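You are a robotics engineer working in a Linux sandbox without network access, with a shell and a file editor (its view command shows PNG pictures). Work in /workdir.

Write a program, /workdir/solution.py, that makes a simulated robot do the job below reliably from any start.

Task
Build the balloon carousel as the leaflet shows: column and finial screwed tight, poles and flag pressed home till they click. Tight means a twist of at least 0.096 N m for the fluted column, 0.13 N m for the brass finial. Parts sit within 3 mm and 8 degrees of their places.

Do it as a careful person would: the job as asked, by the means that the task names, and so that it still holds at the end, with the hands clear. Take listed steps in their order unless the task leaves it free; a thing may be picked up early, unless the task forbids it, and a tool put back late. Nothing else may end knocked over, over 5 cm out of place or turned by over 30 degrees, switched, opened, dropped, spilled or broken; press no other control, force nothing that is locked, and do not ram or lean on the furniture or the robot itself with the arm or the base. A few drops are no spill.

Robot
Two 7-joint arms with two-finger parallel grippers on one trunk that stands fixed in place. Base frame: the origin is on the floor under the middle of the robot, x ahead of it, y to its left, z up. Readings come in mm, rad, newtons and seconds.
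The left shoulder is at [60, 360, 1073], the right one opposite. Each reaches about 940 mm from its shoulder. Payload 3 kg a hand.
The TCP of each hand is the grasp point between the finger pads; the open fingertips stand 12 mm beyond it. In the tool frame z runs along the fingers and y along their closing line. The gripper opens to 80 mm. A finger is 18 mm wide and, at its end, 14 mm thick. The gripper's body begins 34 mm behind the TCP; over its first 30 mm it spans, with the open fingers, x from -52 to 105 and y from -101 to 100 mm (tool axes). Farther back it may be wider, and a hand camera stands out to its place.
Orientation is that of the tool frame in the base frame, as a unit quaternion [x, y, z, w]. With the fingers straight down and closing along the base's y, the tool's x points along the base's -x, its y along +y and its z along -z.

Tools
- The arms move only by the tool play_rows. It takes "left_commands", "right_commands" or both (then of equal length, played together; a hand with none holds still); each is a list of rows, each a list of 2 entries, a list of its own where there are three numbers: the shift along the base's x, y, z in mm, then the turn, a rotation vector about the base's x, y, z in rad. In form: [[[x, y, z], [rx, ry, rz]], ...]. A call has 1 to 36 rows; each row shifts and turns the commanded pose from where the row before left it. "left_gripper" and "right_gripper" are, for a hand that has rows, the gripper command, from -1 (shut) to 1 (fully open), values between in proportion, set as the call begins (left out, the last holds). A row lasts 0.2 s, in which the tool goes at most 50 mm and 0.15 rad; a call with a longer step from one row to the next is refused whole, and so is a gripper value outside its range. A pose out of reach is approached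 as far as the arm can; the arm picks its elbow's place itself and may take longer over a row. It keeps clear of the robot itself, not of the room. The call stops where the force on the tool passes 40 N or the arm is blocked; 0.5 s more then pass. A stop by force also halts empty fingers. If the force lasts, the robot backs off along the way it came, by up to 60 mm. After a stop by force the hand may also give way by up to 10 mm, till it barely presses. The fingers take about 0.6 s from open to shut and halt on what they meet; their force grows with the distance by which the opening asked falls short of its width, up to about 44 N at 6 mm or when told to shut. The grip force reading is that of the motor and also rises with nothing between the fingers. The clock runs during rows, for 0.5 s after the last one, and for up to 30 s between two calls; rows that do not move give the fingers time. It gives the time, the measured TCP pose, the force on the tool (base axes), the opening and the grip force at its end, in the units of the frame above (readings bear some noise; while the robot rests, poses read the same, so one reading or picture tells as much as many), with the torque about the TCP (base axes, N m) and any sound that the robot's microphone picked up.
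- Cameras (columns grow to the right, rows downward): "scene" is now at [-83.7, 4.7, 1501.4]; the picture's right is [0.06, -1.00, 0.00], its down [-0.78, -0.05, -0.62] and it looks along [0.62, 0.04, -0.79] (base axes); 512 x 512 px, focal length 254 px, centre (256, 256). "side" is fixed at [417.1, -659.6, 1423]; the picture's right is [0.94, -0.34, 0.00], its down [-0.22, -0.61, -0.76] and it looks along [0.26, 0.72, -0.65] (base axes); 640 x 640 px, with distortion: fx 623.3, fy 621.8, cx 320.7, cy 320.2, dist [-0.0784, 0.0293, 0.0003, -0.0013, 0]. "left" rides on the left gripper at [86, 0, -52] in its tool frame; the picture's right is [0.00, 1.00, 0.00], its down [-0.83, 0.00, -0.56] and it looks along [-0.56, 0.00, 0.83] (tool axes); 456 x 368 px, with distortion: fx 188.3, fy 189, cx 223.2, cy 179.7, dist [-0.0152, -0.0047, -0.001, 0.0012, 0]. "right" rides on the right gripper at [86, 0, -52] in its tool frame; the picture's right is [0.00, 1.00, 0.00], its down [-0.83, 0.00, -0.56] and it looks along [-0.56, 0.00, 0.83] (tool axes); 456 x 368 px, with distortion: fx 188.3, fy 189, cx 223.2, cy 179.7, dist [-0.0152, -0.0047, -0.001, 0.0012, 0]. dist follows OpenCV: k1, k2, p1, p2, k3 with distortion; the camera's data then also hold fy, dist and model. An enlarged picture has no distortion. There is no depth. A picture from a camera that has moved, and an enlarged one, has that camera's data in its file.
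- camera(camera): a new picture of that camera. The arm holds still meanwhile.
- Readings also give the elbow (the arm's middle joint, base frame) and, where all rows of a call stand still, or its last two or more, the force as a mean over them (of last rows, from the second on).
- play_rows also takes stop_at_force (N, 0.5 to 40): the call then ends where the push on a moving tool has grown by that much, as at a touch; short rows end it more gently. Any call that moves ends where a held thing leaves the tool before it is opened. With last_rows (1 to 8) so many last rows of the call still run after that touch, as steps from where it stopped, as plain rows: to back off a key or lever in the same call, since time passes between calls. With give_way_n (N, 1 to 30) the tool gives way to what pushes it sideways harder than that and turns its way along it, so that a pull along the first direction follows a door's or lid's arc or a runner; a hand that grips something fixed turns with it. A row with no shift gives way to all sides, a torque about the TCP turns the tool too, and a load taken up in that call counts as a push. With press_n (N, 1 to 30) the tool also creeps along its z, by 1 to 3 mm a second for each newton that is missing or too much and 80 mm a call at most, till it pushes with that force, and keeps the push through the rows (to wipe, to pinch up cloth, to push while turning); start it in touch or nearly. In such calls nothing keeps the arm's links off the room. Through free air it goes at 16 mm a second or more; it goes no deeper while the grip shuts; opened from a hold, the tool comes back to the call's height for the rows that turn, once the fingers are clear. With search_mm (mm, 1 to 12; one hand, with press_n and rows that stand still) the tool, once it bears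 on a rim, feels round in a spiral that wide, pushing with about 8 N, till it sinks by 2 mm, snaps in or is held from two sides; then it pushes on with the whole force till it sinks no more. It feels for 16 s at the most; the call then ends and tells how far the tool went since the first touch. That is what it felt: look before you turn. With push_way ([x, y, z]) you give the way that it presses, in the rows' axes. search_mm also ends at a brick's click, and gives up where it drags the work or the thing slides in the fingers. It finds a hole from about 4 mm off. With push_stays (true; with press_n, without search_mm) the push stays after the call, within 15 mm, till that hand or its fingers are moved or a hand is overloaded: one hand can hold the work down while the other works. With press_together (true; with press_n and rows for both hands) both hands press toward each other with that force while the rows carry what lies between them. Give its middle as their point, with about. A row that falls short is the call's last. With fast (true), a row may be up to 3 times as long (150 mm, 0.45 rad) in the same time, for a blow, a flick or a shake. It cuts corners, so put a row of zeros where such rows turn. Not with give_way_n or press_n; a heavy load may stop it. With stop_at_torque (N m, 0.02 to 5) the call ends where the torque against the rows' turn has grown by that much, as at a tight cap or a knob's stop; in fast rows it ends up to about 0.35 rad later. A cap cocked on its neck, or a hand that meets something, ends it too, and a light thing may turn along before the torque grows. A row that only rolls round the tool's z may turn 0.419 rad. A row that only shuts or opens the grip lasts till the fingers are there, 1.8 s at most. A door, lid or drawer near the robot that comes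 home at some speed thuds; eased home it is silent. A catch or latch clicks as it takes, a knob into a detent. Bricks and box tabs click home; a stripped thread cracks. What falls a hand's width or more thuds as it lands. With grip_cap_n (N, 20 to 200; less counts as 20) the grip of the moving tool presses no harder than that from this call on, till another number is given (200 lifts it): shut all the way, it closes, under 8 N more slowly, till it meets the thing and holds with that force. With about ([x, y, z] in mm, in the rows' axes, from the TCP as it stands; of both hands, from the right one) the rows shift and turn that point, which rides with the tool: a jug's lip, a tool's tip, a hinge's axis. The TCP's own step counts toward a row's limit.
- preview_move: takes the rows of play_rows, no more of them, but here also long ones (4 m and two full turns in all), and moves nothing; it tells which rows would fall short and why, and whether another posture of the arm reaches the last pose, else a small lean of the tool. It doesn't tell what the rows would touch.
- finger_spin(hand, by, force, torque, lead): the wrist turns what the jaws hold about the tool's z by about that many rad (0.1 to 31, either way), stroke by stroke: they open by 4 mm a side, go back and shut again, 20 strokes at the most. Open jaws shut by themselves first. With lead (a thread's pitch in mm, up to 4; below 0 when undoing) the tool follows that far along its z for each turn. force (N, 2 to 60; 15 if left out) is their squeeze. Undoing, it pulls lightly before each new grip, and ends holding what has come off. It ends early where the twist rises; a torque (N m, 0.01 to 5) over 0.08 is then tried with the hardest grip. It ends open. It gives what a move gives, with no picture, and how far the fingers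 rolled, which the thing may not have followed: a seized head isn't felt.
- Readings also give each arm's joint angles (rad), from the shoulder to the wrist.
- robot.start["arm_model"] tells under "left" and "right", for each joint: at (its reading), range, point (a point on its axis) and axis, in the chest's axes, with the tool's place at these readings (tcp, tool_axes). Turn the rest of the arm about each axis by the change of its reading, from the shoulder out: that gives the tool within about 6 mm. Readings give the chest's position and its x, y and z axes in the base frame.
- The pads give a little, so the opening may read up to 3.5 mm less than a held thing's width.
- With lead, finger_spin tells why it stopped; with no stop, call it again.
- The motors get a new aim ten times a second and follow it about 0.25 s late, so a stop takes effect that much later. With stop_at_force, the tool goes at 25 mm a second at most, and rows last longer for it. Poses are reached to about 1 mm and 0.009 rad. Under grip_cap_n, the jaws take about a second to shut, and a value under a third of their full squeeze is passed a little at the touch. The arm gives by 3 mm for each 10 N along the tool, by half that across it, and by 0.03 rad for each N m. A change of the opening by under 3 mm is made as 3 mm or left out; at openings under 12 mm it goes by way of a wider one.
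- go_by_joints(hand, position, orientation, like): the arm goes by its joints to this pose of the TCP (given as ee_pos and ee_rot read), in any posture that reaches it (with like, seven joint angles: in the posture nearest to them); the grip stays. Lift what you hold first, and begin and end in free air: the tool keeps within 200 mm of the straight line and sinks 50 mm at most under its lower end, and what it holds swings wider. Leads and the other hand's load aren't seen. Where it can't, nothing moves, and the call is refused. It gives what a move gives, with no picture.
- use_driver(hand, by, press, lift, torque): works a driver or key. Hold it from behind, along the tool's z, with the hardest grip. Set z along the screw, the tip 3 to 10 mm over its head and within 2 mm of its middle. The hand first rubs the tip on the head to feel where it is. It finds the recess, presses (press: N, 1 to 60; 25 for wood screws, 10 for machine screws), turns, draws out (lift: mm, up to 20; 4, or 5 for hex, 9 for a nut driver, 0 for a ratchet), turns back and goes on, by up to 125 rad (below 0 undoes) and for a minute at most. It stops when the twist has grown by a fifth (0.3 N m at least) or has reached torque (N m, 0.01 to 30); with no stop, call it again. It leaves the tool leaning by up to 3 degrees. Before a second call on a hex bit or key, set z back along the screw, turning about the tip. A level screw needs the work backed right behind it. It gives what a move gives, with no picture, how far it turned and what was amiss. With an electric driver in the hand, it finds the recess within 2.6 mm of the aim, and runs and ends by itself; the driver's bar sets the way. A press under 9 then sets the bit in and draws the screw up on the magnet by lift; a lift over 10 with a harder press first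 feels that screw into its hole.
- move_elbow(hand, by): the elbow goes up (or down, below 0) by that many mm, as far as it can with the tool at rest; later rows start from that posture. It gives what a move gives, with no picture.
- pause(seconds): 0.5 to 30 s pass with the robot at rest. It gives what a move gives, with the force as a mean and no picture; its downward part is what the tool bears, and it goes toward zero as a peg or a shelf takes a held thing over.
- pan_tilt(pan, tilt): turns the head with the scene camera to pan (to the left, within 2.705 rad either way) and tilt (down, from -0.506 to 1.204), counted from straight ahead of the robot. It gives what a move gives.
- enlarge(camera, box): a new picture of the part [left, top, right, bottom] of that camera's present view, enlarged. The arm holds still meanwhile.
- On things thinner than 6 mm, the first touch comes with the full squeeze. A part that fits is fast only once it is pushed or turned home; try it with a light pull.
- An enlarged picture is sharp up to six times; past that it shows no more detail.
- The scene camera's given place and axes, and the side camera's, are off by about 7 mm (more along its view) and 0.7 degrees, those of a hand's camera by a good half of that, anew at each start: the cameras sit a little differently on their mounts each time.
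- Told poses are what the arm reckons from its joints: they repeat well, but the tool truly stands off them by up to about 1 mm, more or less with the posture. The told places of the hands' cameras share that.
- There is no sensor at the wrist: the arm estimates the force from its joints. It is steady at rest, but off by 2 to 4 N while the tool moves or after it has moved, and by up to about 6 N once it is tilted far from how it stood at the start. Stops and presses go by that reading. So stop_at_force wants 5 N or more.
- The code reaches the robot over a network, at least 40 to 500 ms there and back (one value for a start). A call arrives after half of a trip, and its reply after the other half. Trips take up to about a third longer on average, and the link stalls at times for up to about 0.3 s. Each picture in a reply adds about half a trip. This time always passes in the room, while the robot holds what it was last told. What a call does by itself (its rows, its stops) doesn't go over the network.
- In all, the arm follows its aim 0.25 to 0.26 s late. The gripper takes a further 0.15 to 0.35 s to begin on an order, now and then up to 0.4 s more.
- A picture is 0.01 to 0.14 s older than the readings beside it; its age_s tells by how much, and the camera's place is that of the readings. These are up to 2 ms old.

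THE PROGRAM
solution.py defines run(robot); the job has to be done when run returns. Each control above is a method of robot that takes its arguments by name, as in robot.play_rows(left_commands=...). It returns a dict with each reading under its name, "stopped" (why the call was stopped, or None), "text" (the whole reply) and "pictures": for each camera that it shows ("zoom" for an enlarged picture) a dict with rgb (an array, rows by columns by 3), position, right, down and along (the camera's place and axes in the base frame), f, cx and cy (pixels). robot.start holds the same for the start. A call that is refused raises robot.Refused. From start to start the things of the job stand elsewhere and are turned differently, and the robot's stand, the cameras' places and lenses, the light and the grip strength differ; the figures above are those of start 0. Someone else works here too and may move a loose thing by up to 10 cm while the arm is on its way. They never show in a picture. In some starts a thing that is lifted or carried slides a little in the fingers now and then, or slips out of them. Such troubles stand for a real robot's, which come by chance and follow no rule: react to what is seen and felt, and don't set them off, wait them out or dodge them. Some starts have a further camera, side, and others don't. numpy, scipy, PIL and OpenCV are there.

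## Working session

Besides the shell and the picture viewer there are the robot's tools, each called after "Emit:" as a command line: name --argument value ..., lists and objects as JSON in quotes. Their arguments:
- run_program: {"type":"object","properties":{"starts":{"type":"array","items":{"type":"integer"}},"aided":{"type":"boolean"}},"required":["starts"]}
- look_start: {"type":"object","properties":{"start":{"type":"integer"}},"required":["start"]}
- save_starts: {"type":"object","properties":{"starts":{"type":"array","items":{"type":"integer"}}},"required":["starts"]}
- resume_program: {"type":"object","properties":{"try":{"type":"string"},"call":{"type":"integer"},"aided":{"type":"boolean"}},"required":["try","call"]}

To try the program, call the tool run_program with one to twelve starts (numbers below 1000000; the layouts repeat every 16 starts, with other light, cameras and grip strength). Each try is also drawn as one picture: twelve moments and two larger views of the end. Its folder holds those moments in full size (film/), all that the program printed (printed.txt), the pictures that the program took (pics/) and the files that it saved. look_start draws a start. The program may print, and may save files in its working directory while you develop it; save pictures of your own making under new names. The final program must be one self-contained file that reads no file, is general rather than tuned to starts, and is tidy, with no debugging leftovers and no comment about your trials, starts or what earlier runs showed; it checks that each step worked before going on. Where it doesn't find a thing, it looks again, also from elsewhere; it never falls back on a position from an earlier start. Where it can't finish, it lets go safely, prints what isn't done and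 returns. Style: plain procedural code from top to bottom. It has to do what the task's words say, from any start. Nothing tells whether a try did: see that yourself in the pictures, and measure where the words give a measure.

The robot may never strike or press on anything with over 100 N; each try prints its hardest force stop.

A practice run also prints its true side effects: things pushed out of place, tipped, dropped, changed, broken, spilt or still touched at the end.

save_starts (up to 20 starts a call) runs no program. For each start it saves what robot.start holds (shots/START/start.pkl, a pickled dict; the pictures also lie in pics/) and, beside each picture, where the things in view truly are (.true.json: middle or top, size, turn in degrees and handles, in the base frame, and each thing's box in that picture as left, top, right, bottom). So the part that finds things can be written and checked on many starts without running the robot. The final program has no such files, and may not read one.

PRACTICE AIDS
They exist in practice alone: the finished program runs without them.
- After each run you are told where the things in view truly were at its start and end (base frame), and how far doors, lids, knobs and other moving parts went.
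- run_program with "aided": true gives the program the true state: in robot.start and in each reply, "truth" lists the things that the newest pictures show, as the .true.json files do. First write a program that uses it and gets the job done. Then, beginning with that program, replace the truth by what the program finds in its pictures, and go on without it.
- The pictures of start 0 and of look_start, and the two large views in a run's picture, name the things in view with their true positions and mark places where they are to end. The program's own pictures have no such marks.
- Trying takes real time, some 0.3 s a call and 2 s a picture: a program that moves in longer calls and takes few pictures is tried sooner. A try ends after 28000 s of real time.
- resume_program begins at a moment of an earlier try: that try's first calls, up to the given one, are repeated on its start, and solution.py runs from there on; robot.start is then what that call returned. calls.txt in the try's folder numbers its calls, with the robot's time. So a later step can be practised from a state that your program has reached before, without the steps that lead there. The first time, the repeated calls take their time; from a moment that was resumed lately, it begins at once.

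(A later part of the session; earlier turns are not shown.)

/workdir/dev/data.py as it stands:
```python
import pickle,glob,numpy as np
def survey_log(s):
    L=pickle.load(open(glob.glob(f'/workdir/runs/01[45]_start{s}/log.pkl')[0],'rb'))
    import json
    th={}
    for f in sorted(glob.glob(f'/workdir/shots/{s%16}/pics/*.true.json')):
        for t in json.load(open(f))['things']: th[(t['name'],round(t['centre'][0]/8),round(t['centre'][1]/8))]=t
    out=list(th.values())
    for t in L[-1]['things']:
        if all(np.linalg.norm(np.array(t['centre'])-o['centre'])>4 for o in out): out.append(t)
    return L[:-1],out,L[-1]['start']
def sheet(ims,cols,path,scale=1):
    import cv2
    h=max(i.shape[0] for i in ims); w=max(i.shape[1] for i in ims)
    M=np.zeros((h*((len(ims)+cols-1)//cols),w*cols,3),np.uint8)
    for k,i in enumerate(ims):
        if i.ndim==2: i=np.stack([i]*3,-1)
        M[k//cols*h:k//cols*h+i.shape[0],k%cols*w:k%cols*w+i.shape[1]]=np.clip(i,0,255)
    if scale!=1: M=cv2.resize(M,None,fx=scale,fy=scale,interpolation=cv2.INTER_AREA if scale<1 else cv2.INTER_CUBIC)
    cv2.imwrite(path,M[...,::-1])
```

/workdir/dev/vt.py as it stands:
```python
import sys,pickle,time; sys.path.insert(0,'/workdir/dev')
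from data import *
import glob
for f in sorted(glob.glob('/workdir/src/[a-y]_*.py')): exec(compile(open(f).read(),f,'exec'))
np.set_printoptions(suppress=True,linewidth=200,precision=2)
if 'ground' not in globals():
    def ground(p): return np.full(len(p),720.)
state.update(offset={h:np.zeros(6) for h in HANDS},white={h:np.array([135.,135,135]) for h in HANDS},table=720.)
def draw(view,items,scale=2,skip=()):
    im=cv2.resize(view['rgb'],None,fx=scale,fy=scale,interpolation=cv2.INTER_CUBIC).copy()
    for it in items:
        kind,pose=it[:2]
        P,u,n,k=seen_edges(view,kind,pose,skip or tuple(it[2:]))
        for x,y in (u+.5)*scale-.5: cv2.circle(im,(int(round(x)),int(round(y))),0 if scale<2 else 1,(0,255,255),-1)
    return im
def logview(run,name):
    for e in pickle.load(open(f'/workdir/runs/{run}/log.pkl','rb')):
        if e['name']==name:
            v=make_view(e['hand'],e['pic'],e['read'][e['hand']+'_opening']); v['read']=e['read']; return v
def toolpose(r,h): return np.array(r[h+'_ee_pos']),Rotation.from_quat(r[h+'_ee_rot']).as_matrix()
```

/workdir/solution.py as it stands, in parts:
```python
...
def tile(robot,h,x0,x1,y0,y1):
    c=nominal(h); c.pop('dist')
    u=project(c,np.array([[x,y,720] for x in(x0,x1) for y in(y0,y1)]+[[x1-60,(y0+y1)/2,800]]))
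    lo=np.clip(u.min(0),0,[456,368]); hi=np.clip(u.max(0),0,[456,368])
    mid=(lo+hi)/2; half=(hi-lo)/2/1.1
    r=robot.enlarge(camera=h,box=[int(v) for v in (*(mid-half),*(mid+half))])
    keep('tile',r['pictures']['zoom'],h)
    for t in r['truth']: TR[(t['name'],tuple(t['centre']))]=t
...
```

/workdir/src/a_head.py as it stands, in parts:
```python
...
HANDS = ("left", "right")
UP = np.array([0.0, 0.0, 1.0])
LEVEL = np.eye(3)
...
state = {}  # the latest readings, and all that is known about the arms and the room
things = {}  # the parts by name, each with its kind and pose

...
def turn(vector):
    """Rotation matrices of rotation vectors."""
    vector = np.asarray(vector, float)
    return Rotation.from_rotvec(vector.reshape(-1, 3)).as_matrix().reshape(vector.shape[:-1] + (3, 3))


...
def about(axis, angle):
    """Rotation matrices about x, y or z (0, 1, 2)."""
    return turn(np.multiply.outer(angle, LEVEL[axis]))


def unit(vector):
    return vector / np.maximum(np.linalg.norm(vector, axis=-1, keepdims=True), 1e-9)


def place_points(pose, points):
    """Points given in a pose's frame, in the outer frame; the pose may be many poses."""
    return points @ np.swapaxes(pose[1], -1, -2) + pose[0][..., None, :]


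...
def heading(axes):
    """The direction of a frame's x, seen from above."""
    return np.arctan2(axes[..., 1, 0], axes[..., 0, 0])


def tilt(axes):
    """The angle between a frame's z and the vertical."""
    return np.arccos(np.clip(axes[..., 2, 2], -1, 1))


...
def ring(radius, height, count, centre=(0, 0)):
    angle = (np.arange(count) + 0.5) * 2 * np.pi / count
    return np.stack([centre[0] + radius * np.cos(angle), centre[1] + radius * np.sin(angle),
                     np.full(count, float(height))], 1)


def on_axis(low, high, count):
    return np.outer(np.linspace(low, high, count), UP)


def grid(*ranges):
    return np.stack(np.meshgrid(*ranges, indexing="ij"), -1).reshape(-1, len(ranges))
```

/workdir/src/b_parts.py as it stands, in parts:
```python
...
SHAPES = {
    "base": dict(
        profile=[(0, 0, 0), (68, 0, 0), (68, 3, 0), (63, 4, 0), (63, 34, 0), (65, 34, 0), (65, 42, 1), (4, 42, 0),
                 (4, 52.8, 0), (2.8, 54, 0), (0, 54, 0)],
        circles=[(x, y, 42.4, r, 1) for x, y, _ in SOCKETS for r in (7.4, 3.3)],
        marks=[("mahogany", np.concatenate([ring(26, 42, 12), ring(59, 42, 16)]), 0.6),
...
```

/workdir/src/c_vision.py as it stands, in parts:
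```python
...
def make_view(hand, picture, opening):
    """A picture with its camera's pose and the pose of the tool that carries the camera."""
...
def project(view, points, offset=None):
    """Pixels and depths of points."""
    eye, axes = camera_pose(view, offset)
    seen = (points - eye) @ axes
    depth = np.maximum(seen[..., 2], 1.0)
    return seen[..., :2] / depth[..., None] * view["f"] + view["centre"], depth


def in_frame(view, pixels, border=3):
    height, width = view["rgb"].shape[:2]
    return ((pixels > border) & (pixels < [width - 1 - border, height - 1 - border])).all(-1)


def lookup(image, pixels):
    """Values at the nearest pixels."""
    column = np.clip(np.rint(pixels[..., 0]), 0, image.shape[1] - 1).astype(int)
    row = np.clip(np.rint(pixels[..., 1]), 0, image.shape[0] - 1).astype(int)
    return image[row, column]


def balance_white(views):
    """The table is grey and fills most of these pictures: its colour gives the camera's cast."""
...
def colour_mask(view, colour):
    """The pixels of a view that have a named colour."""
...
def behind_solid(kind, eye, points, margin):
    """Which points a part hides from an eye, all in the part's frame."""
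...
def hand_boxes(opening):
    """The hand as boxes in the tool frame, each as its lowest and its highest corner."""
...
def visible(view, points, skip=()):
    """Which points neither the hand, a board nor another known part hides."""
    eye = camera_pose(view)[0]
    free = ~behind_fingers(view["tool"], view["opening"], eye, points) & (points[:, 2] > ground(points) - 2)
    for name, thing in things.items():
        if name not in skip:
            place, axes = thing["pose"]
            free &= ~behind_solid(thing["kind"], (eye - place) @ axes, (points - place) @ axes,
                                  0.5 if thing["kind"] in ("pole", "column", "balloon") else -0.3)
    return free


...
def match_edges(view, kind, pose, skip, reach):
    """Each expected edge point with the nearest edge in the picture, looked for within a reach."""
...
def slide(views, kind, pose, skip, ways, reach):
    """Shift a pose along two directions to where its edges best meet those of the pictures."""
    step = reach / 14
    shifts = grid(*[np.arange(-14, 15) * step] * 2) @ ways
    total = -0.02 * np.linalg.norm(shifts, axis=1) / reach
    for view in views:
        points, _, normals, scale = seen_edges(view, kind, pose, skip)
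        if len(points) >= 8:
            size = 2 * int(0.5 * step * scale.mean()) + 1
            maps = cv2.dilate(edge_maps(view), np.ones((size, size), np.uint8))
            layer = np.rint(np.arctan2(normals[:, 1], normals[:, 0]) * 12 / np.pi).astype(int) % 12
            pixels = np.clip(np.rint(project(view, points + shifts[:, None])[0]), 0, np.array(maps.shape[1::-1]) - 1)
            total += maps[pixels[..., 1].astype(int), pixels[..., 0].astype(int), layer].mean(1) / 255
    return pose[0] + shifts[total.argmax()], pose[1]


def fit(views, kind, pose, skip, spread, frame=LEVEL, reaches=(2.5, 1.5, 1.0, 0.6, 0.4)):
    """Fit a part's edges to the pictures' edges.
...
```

View /tmp/m1.png

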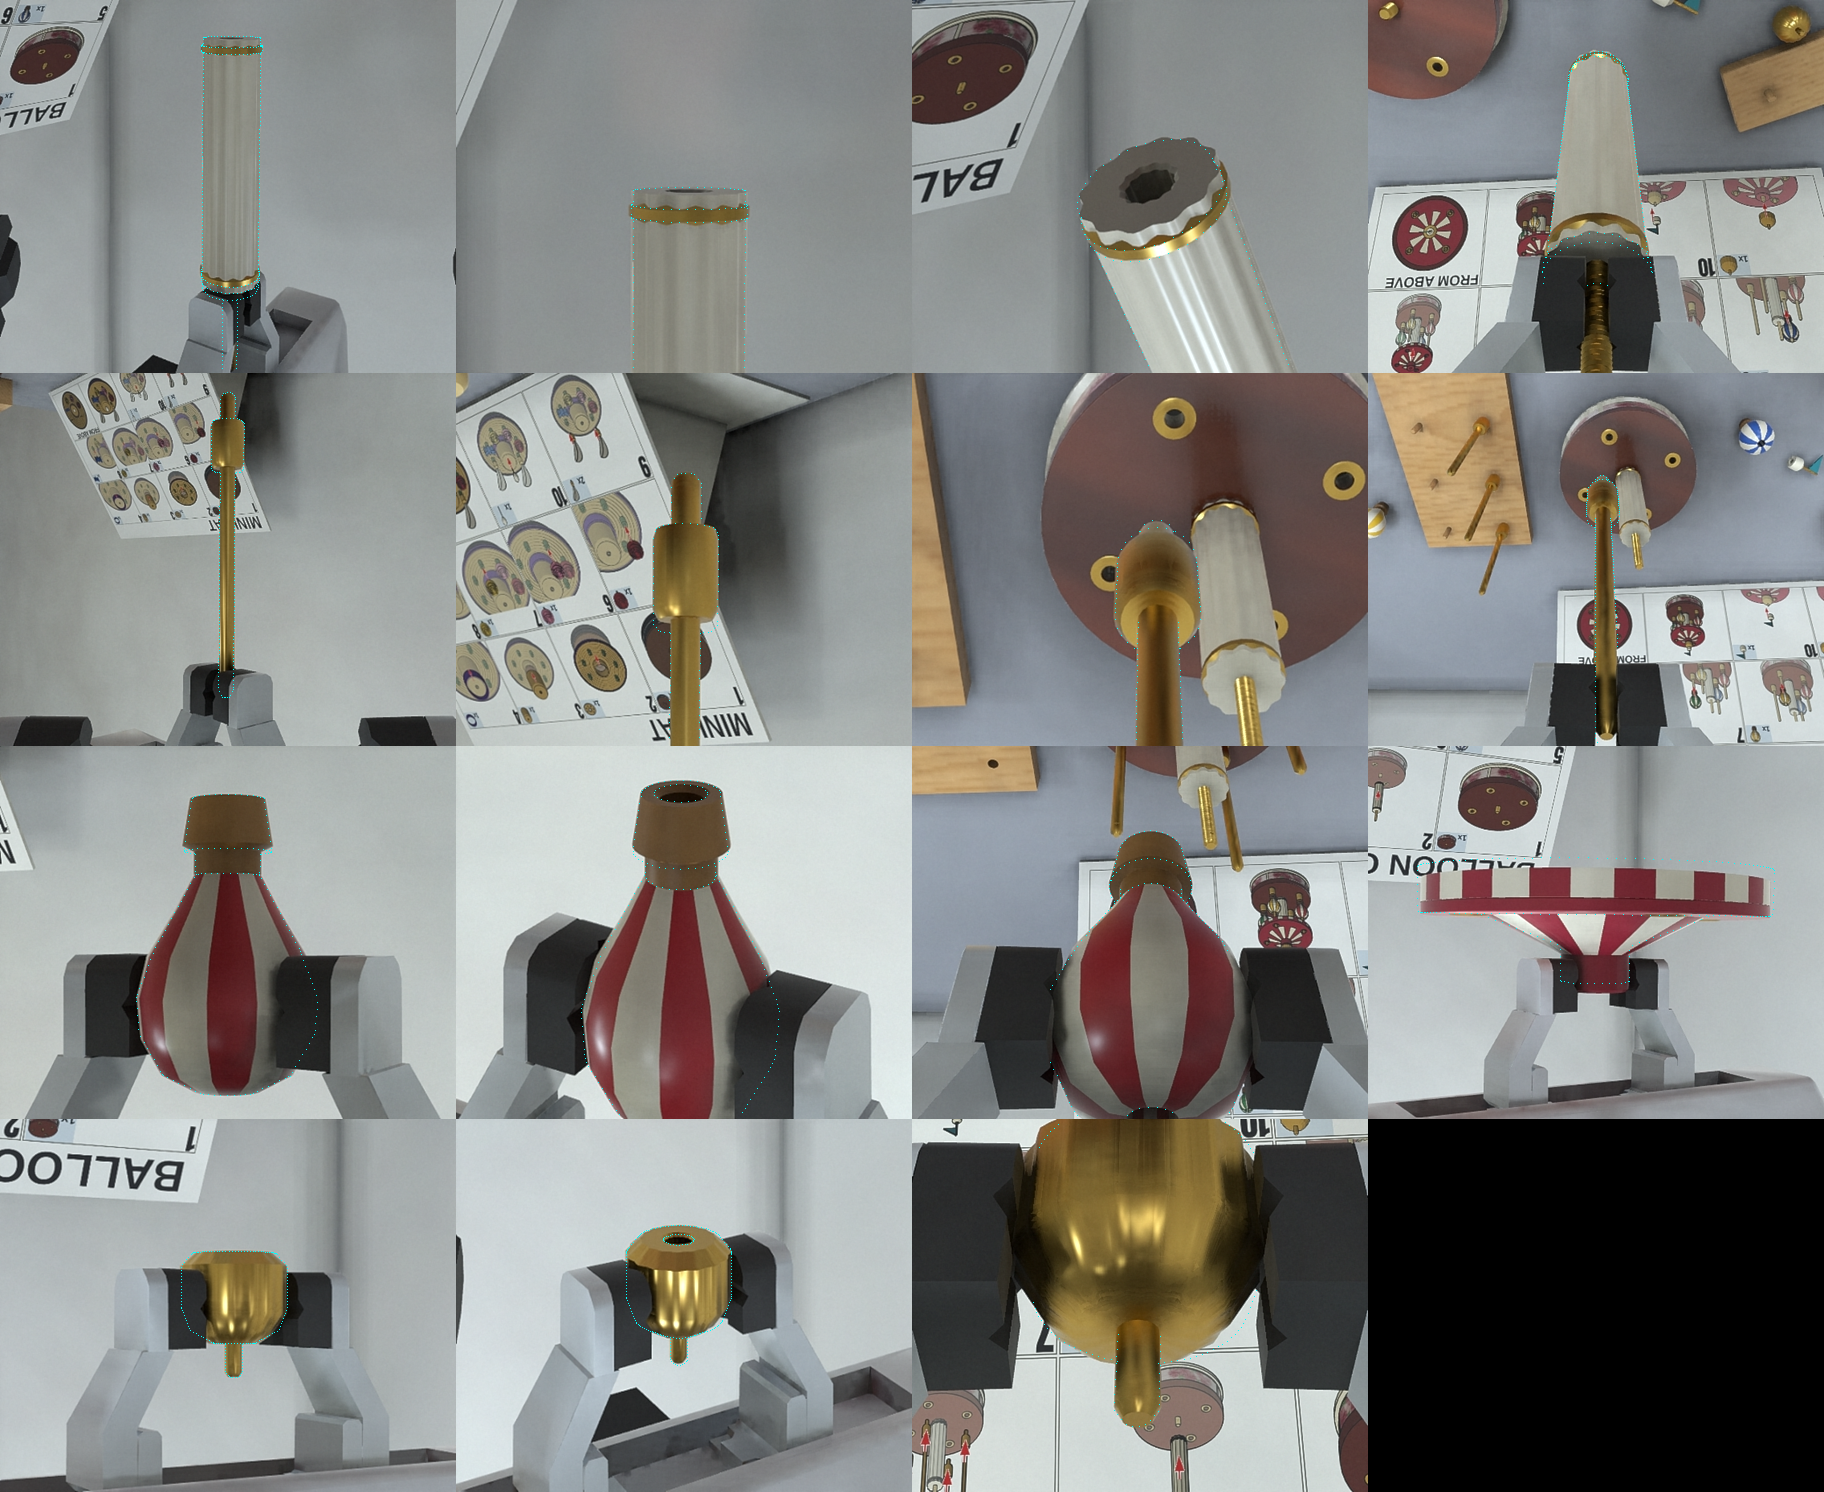

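```bash
cd /workdir; python3 - <<'E'
s=open('src/c_vision.py').read()
s=s.replace('''    for name, thing in things.items():
        if name not in skip:
            place, axes = thing["pose"]
            free &= ~behind_solid(thing["kind"], (eye - place) @ axes, (points - place) @ axes,
                                  0.5 if thing["kind"] in ("pole", "column", "balloon") else -0.3)
    return free
''','''    rays = unit(points - eye)
    for name, (place, axes) in things.items():
        kind = kind_of(name)
        middle = place + axes[:, 2] * length_of(kind) / 2 - eye
        bound = np.hypot(length_of(kind) / 2, radius_of(kind))
        near = free & (middle @ middle - (rays @ middle) ** 2 < bound ** 2)
        if name not in skip and near.any():
            margin = -0.3 if kind in ("base", "canopy") else 0.5
            free[near] = ~behind_solid(kind, (eye - place) @ axes, (points[near] - place) @ axes, margin)
    return free
''')
s=s.replace('''    """Shift a pose along two directions to where its edges best meet those of the pictures."""''','''    """Shift a pose along two directions to where its edges best meet the pictures'; also tell how well they do."""''')
s=s.replace('''    total = -0.02 * np.linalg.norm(shifts, axis=1) / reach
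''','''    total, count = np.zeros(len(shifts)), 20
''')
s=s.replace('''layer].mean(1) / 255
    return pose[0] + shifts[total.argmax()], pose[1]
''','''layer].sum(1) / 255
            count += len(points)
    total = total / count - 0.02 * np.linalg.norm(shifts, axis=1) / reach
    return (pose[0] + shifts[total.argmax()], pose[1]), total.max()
''')
open('src/c_vision.py','w').write(s)
s=open('src/a_head.py').read()
s=s.replace('things = {}  # the parts by name, each with its kind and pose','things = {}  # the poses of the parts by name')
open('src/a_head.py','w').write(s)
E
cat >> src/b_parts.py <<'E'
COLOURS = ("red", "blue", "yellow", "green")
POLES = tuple(f"pole {number}" for number in (1, 2, 3, 4))
BALLOONS = tuple(f"balloon {colour}" for colour in COLOURS)


def kind_of(name):
    return name.split()[0]


def length_of(kind):
    return SHAPES[kind]["profile"][-1][1]


def radius_of(kind):
    return max(corner[0] for corner in SHAPES[kind]["profile"])


def make_balls(kind):
    """A part as balls (x, y, z, radius) in its own frame."""
    if kind in ("base", "canopy"):
        levels = {"base": [(64, 4), (61, 20), (61, 38), (52, 38), (42, 38), (30, 38), (16, 38), (0.1, 50)],
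                  "canopy": [(56, 4), (56, 11), (47, 12), (37, 12), (27, 16), (17, 20), (8, 27), (8, 34)]}[kind]
        centres = np.concatenate([ring(r, z, max(1, int(2 * np.pi * r / 7))) for r, z in levels])
        return np.column_stack([centres, np.full(len(centres), 4.0)])
    chain = {"column": [(z, 12) for z in range(12, 91, 6)] + [(z, 3) for z in range(103, 137, 3)],
             "pole": [(z, 3) for z in range(3, 120, 4)] + [(z, 6.5) for z in (17, 21, 25)],
             "balloon": [(7, 7), (15, 7), (24, 10.5), (34.5, 15.5)],
             "finial": [(10, 11), (27, 2)],
             "flag": [(7, 7)] + [(z, 1.5) for z in range(16, 36, 3)]}[kind]
    balls = [(0, 0, z, r) for z, r in chain]
    if kind in ("column", "finial"):
        for height in {"column": (3, 99), "finial": (5, 11)}[kind]:
            balls += [(*centre, 3) for centre in ring(9.2, height, 10)]
    if kind == "flag":
        balls += [(x, 0, z, 1.5) for x, z in ((5, 26), (5, 32), (9, 27), (9, 31), (13, 29), (18, 29))]
    return np.array(balls, float)


BALLS = {kind: make_balls(kind) for kind in SHAPES}


def balls_at(kind, pose):
    centres = place_points(pose, BALLS[kind][:, :3])
    return np.concatenate([centres, np.broadcast_to(BALLS[kind][:, 3:], centres.shape[:-1] + (1,))], -1)
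E
cat > src/d_find.py <<'E'


# ---------------------------------------------------------------- the room

CELL = 4.0
MAP_X, MAP_Y = np.arange(400, 1040, CELL), np.arange(-640, 720, CELL)


def on_map(layer, points):
    return lookup(layer, (points[..., 1::-1] - [MAP_Y[0], MAP_X[0]]) / CELL)


def ground(points):
    """The height of the table, or of a board on it, under points."""
    return state["table"] + on_map(state["boards"], points)


def share_seen(views, colour, points, blur=0.0):
    """Of the views that show each point, the share in which it has a colour; and how many do show it."""
    hits, seen = np.zeros(points.shape[:-1]), np.zeros(points.shape[:-1])
    for view in views:
        pixels, depth = project(view, points)
        inside = in_frame(view, pixels)
        if inside.any():
            if "open" not in view:
                view["open"] = open_pixels(view)
            inside &= lookup(view["open"], pixels)
            size = max(0.3, blur * view["f"] / float(np.median(depth[inside]))) if inside.any() else 1
            mask = cv2.GaussianBlur(colour_mask(view, colour).astype(np.float32), (0, 0), size)
            hits += lookup(mask, pixels) * inside
            seen += inside
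    return hits / (seen + 0.3), seen


def open_pixels(view):
    """The pixels of a view that the hand itself leaves free."""
    mask = np.ones(view["rgb"].shape[:2], np.uint8)
    for low, high in hand_boxes(view["opening"])[:4] + [[-2], [2]]:
        corners = project(view, place_points(view["tool"], grid(*zip(low, high))))[0]
        cv2.fillConvexPoly(mask, cv2.convexHull(np.rint(corners).astype(np.int32)), 0)
    return mask > 0


def map_room(views):
    """Find the table's front edge, the wall at its left end, the leaflets and the low things on it."""
    shape = (len(MAP_X), len(MAP_Y))
    cells = grid(MAP_X, MAP_Y, [state["table"]]).reshape(shape + (3,))
    bare, seen = share_seen(views, "table", cells)
    top = ndimage.binary_opening(bare > 0.55, np.ones((5, 5)))
    labels = ndimage.label(top)[0]
    top = labels == 1 + np.bincount(labels[top]) [1:].argmax()
    front = MAP_X[int(np.median(top.argmax(0)[top.any(0)]))]
    wall = MAP_Y[-1 - int(np.median(top[:, ::-1].argmax(1)[top.any(1)]))]
    within = (cells[..., 0] > front) & (cells[..., 1] < wall)

    paper = ndimage.binary_closing(share_seen(views, "cream", cells)[0] > 0.5, np.ones((3, 3)))
    paper = ndimage.binary_opening(paper & within & (bare < 0.15), np.ones((3, 9)))
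    paper &= cells[..., 0] > front + 250
    paper = ndimage.binary_propagation(paper & (cells[..., 0] > 950), mask=ndimage.binary_dilation(paper, iterations=3))
    near = ndimage.median_filter(np.where(paper.any(0), paper.argmax(0) + 3, len(MAP_X) - 1), 15)
    back = MAP_X[np.minimum(near, len(MAP_X) - 1)] - CELL
    lean = np.array([np.sin(0.5), 0, np.cos(0.5)])
    feet = np.column_stack([back, MAP_Y, np.full(len(back), state["table"])])[(back < 1000) & (MAP_Y < wall)]
    sheet = (feet[::3, None] + np.arange(4, 330, 14)[:, None] * lean + [6, 0, -3]).reshape(-1, 3)

    wood = share_seen(views, "wood", cells + 16 * UP)[0]
    boards = ndimage.binary_opening(ndimage.binary_closing((wood > 0.35) & within, np.ones((5, 5))), np.ones((5, 5)))
    low = ndimage.binary_opening(within & (seen > 0) & (bare < 0.1) & (cells[..., 0] < back), np.ones((3, 3)))
    for name, pose in things.items():
        taken = np.linalg.norm(cells[..., :2] - pose[0][:2], axis=-1) < radius_of(kind_of(name)) + 25
        low &= ~taken if kind_of(name) in ("base", "canopy") else True
    state.update(front=front, wall=wall, back=back, boards=16.0 * boards, low=low | boards,
                 sheet=np.column_stack([sheet, np.full(len(sheet), 9.0)]))


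# ---------------------------------------------------------------- finding parts

def colour_score(views, name, pose, blur=1.0):
    """How well the pictures show a part's colours at a pose, or at many; 1 is enough."""
    marks = SHAPES[kind_of(name)]["marks"]
    score = 1.0
    for colour, points, enough in marks:
        share = share_seen(views, colour.replace("own", name.split()[-1]), place_points(pose, points), blur)[0]
        score = score * (share.mean(-1) / enough) ** (1 / len(marks))
    return score


def inside_others(points, skip):
    """Which points lie within a known part."""
    inside = np.zeros(points.shape[:-1], bool)
    for name, (place, axes) in things.items():
        if name not in skip:
            radius, height, _ = np.array(SHAPES[kind_of(name)]["profile"][1:-1], float).T
            local = (points - place) @ axes
            margin = 0 if kind_of(name) in ("base", "canopy") else 3
            inside |= np.hypot(local[..., 0], local[..., 1]) < margin + np.interp(
                local[..., 2], height + 1e-6 * np.arange(len(height)), radius, left=-9, right=-9)
    return inside


def attitudes(kind, count, dice):
    """Ways in which a part may stand, lie or lean, drawn at random."""
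    if kind == "base":
        lean = np.zeros(count)
    elif kind == "canopy":
        lean = dice.uniform(0, 0.6, count) * (dice.random(count) < 0.3)
    else:
        way = dice.random(count)
        lean = np.where(way < 0.1, 0, np.where(way < 0.7, dice.normal(1.57, 0.08, count), dice.uniform(0, 2, count)))
    spin = dice.uniform(0, 2 * np.pi, count)
    if kind == "flag":
        spin = np.where(lean > 1.3, dice.choice([-1.3, 1.3], count) + dice.normal(0, 0.2, count), spin)
    return about(2, dice.uniform(0, 2 * np.pi, count)) @ about(1, lean) @ about(2, spin)


def guesses(views, name, spots):
    """Likely poses of a part by its colours, the best first; its key patch is sought among the given spots."""
    kind = kind_of(name)
    key, size = np.array(SHAPES[kind]["key"][0], float), SHAPES[kind]["key"][1]
    colour, _, enough = SHAPES[kind]["marks"][0]
    spots = spots[share_seen(views, colour.replace("own", name.split()[-1]), spots, 0.5 * size)[0] > 0.55 * enough]
    spots = spots[~inside_others(spots, [name])]
    if not len(spots):
        return []
    dice = np.random.default_rng(len(spots))
    count = 30000 if kind in ("pole", "column") else 6000
    keys, axes = spots[dice.integers(len(spots), size=count)], attitudes(kind, count, dice)
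    long = length_of(kind) > 100
    for jitter in (4, 3, 2, 1.5, 1, 0):
        pose = (keys - axes @ key, axes)
        score = colour_score(views, name, pose, 0.8 + 0.4 * jitter)
        core = place_points(pose, on_axis(0.3 * length_of(kind), 0.9 * length_of(kind), 4))
        score *= 1 - inside_others(core, [name]).mean(-1)
        best = []
        while len(best) < 12 and score.max() > 0:
            best.append(score.argmax())
            same = np.linalg.norm(keys - keys[best[-1]], axis=1) < max(14, size)
            if long:
                same = (np.linalg.norm(np.cross(keys - keys[best[-1]], axes[best[-1], :, 2]), axis=1) < 14) \
                    & (axes[:, :, 2] @ axes[best[-1], :, 2] > 0.9)
            score[same] = -np.abs(score[same])
        if not jitter or not best:
            return [(pose[0][i], axes[i]) for i in best if -score[i] > 0.55]
        best = np.repeat(best, 250)
        shake = dice.normal(size=(len(best), 7)) * dice.random((len(best), 1)) * jitter
        shake[::250] = 0
        keys = keys[best] + shake[:, :3] + axes[best, :, 2] * shake[:, 6:] * (3 if long else 0)
        swing = {"base": [0, 0, 0.08], "canopy": [0.015, 0.015, 0.08], "flag": [0.08] * 3}.get(kind, [0.015] * 3)
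        axes = turn(shake[:, 3:6] * swing) @ axes[best]


def views_of(views, place):
    return [view for view in views if in_frame(view, project(view, place)[0], 12)]


def settle_pose(views, name, guess):
    """The best fitting pose near a guess, with the share of its edges that the pictures bear out."""
    kind, skip = kind_of(name), [name]
    key = np.array(SHAPES[kind]["key"][0], float)
    middle = guess[0] + guess[1] @ key
    views = views_of(views, middle)
    free = [4, 4, 4, 0.15, 0.15, 0.15]
    tries = [guess[1]]
    if kind in ("balloon", "finial"):
        lying = about(2, np.arange(12) * np.pi / 6) @ about(1, 1.35 if kind == "balloon" else 1.57)
        tries = [LEVEL, *lying, *about(2, np.arange(6) * np.pi / 3) @ about(1, 0.7)]
    elif tilt(guess[1]) < 0.25:
        tries = [about(2, heading(guess[1]))] + ([] if kind == "base" else tries)
    options = []
    for axes in tries:
        pose, score = slide(views, kind, (middle - axes @ key, axes), skip, LEVEL[:2], 5)
        if not options and tilt(axes) < 0.01:
            pose = slide(views, kind, pose, skip, LEVEL[::2], 10)[0]
            pose, support = fit(views, kind, pose, skip, [4, 4, 4, 0.003, 0.003, 0.15])
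            if support > 0.5 or kind == "base":
                return pose, support
            score = 1
        options.append((score, pose))
    options.sort(key=lambda option: -option[0])
    return max((fit(views, kind, pose, skip, free, reaches=(3, 2.5, 2, 1.5, 1, 0.6)) for _, pose in options[:4]),
               key=lambda result: result[1])


def search(views, name, spots):
    """The poses at which the pictures show a part, the surest first, each with how sure it is."""
    found = []
    for guess in guesses(views, name, spots)[:5]:
        pose, support = settle_pose(views, name, guess)
        found.append((pose, support * min(1.0, float(colour_score(views, name, pose)))))
        if found[-1][1] > 0.45:
            break
    return sorted(found, key=lambda option: -option[1])


def table_spots(step, top=60):
    """Places over the table where a part's key patch may be."""
    spots = grid(np.arange(state["front"], 1000, step), np.arange(-560, state["wall"] + 10, step),
                 state["table"] + np.arange(5, top, 1.5 * step))
    back = np.interp(spots[:, 1], MAP_Y, state["back"]) + 0.55 * (spots[:, 2] - state["table"])
    return spots[spots[:, 0] < back]


def calibrate(views):
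    """Find how each hand's camera sits on its mount, from views of the base from many sides."""
    for reach in (None, 1.0, 0.5):
        matches = []
        for view in views:
            pose = things["base"]
            if reach is None:
                pose = slide([view], "base", pose, ["base"], LEVEL[:2], 16)[0]
            pose, support = fit([view], "base", pose, ["base"], [5, 5, 5, 0.02, 0.02, 0.05],
                                reaches=(3, 2, 1, 0.6) if reach is None else (reach, reach))
            match = match_edges(view, "base", pose, ["base"], 0.6)
            if support > 0.3:
                matches.append(dict(match, points=(match["points"] - pose[0]) @ pose[1]))

        def misses(values):
            pose = (values[:3], about(2, values[3]))
            parts = [values[4:] / np.tile([6, 6, 6, 0.01, 0.01, 0.01], 2)]
            for match in matches:
                offset = values[4:].reshape(2, 6)[HANDS.index(match["view"]["hand"])]
                pixels = project(match["view"], place_points(pose, match["points"]), offset)[0]
                miss = ((pixels * match["normals"]).sum(1) - match["aim"]) / match["scale"]
                parts.append(match["sure"] * miss / match["grain"])
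            return np.concatenate(parts)

        start = np.r_[things["base"][0], heading(things["base"][1]), state["offset"]["left"], state["offset"]["right"]]
        best = least_squares(misses, start, loss="soft_l1", f_scale=2.0,
                             x_scale=[1, 1, 1, 0.01] + [1, 1, 1, 0.004, 0.004, 0.004] * 2).x
        things["base"] = (best[:3], about(2, best[3]))
        state.update(table=best[2], offset=dict(left=best[4:10], right=best[10:]))
    return [match["view"] for match in matches]
E
cat > dev/t_survey.py <<'E'
exec(open('/workdir/dev/vt.py').read())
TN={'base':'carousel base','canopy':'striped canopy','column':'fluted column','pole':'brass pole','balloon':'little balloon','finial':'brass finial','flag':'little flag'}
def err(T,name,pose):
    k=kind_of(name); c=pose[0]+pose[1][:,2]*length_of(k)/2
    if k=='flag': c=c+pose[1][:,0]*6.5
    t=min([t for t in T if t['name']==TN[k]],key=lambda t:np.linalg.norm(t['centre']-c))
    return c-t['centre'],t
ims=[]
for s in map(int,sys.argv[1:]):
    L,T,st=survey_log(s); t0=time.time()
    V=[make_view(e['hand'],e['pic'],80) for e in L[2:]]
    things.clear()
    state.update(offset={h:np.zeros(6) for h in HANDS},table=0,boards=np.zeros((len(MAP_X),len(MAP_Y))))
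    state['white']={h:balance_white([v for v in V if v['hand']==h]) for h in HANDS}
    f=search(V,'base',grid(np.arange(500,950,10),np.arange(-400,450,10),np.arange(640,860,15)))
    things['base']=f[0][0]; b0=f[0][1]
    used=calibrate(views_of(V,things['base'][0]+42*UP))
    print(s,'base',round(b0,2),err(T,'base',things['base'])[0],len(used),np.r_[state['offset']['left'][:3],state['offset']['right'][:3]],round(time.time()-t0,1))
    map_room(V)
    print('  front',state['front'],'wall',state['wall'],'back',state['back'].min())
    for name in ('canopy',)+BALLOONS+('column',)+POLES+('finial','flag'):
        t0=time.time()
        f=search(V,name,table_spots(4,150 if name=='column' else 64))
        if not f: print('  NONE',name); continue
        things[name]=f[0][0]; e,t=err(T,name,f[0][0])
        tl=np.degrees(tilt(f[0][0][1]))
        if np.abs(e).max()>3.5 or abs(tl-t['tilt'])>6 or f[0][1]<0.45 or len(f)>1 or len(sys.argv)<4: print('  ',name,e,'tilt',round(tl),t['tilt'],[round(x[1],2) for x in f],round(time.time()-t0,1))
    cells=grid(MAP_X,MAP_Y,[state['table']]).reshape(len(MAP_X),len(MAP_Y),3)
    im=np.zeros(cells.shape); im[...,0]=state['boards']*12; im[...,1]=share_seen(V,'table',cells)[0]*200; im[...,2]=state['low']*255
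    im[((state['back']-400)/4).astype(int),np.arange(len(MAP_Y))]=255; im[int((state['front']-400)/4)]=255; im[:,int((state['wall']+640)/4)]=255
    ims.append(im)
sheet(ims,4,'/tmp/m1.png',1.3)
E
python3 dev/t_survey.py 24 21
```

```text
24 base 0.49 [ 447.32   12.27 -656.33] 6 [  7.01   4.62 806.46   0.88   4.86 814.25] 2.3
  front 976.0 wall 432.0 back 1032.0
  NONE canopy
   balloon red [ 258.88  376.01 -672.93] tilt 11 0 [0.32, 0.32, 0.26, 0.26, 0.24] 5.4
  NONE balloon blue
  NONE balloon yellow
  NONE balloon green
  NONE column
  NONE pole 1
  NONE pole 2
  NONE pole 3
  NONE pole 4
  NONE finial
  NONE flag
21 base 0.38 [986.6    1.38 663.43] 6 [   3.28 1196.94   21.2     2.04 1190.92   12.45] 3.9Traceback (most recent call last):
  File "/workdir/dev/t_survey.py", line 19, in <module>
    map_room(V)
    ~~~~~~~~^^^
  File "/workdir/src/d_find.py", line 51, in map_room
    top = labels == 1 + np.bincount(labels[top]) [1:].argmax()
                        ~~~~~~~~~~~~~~~~~~~~~~~~~~~~~~~~~~~~^^
ValueError: attempt to get argmax of an empty sequence
```

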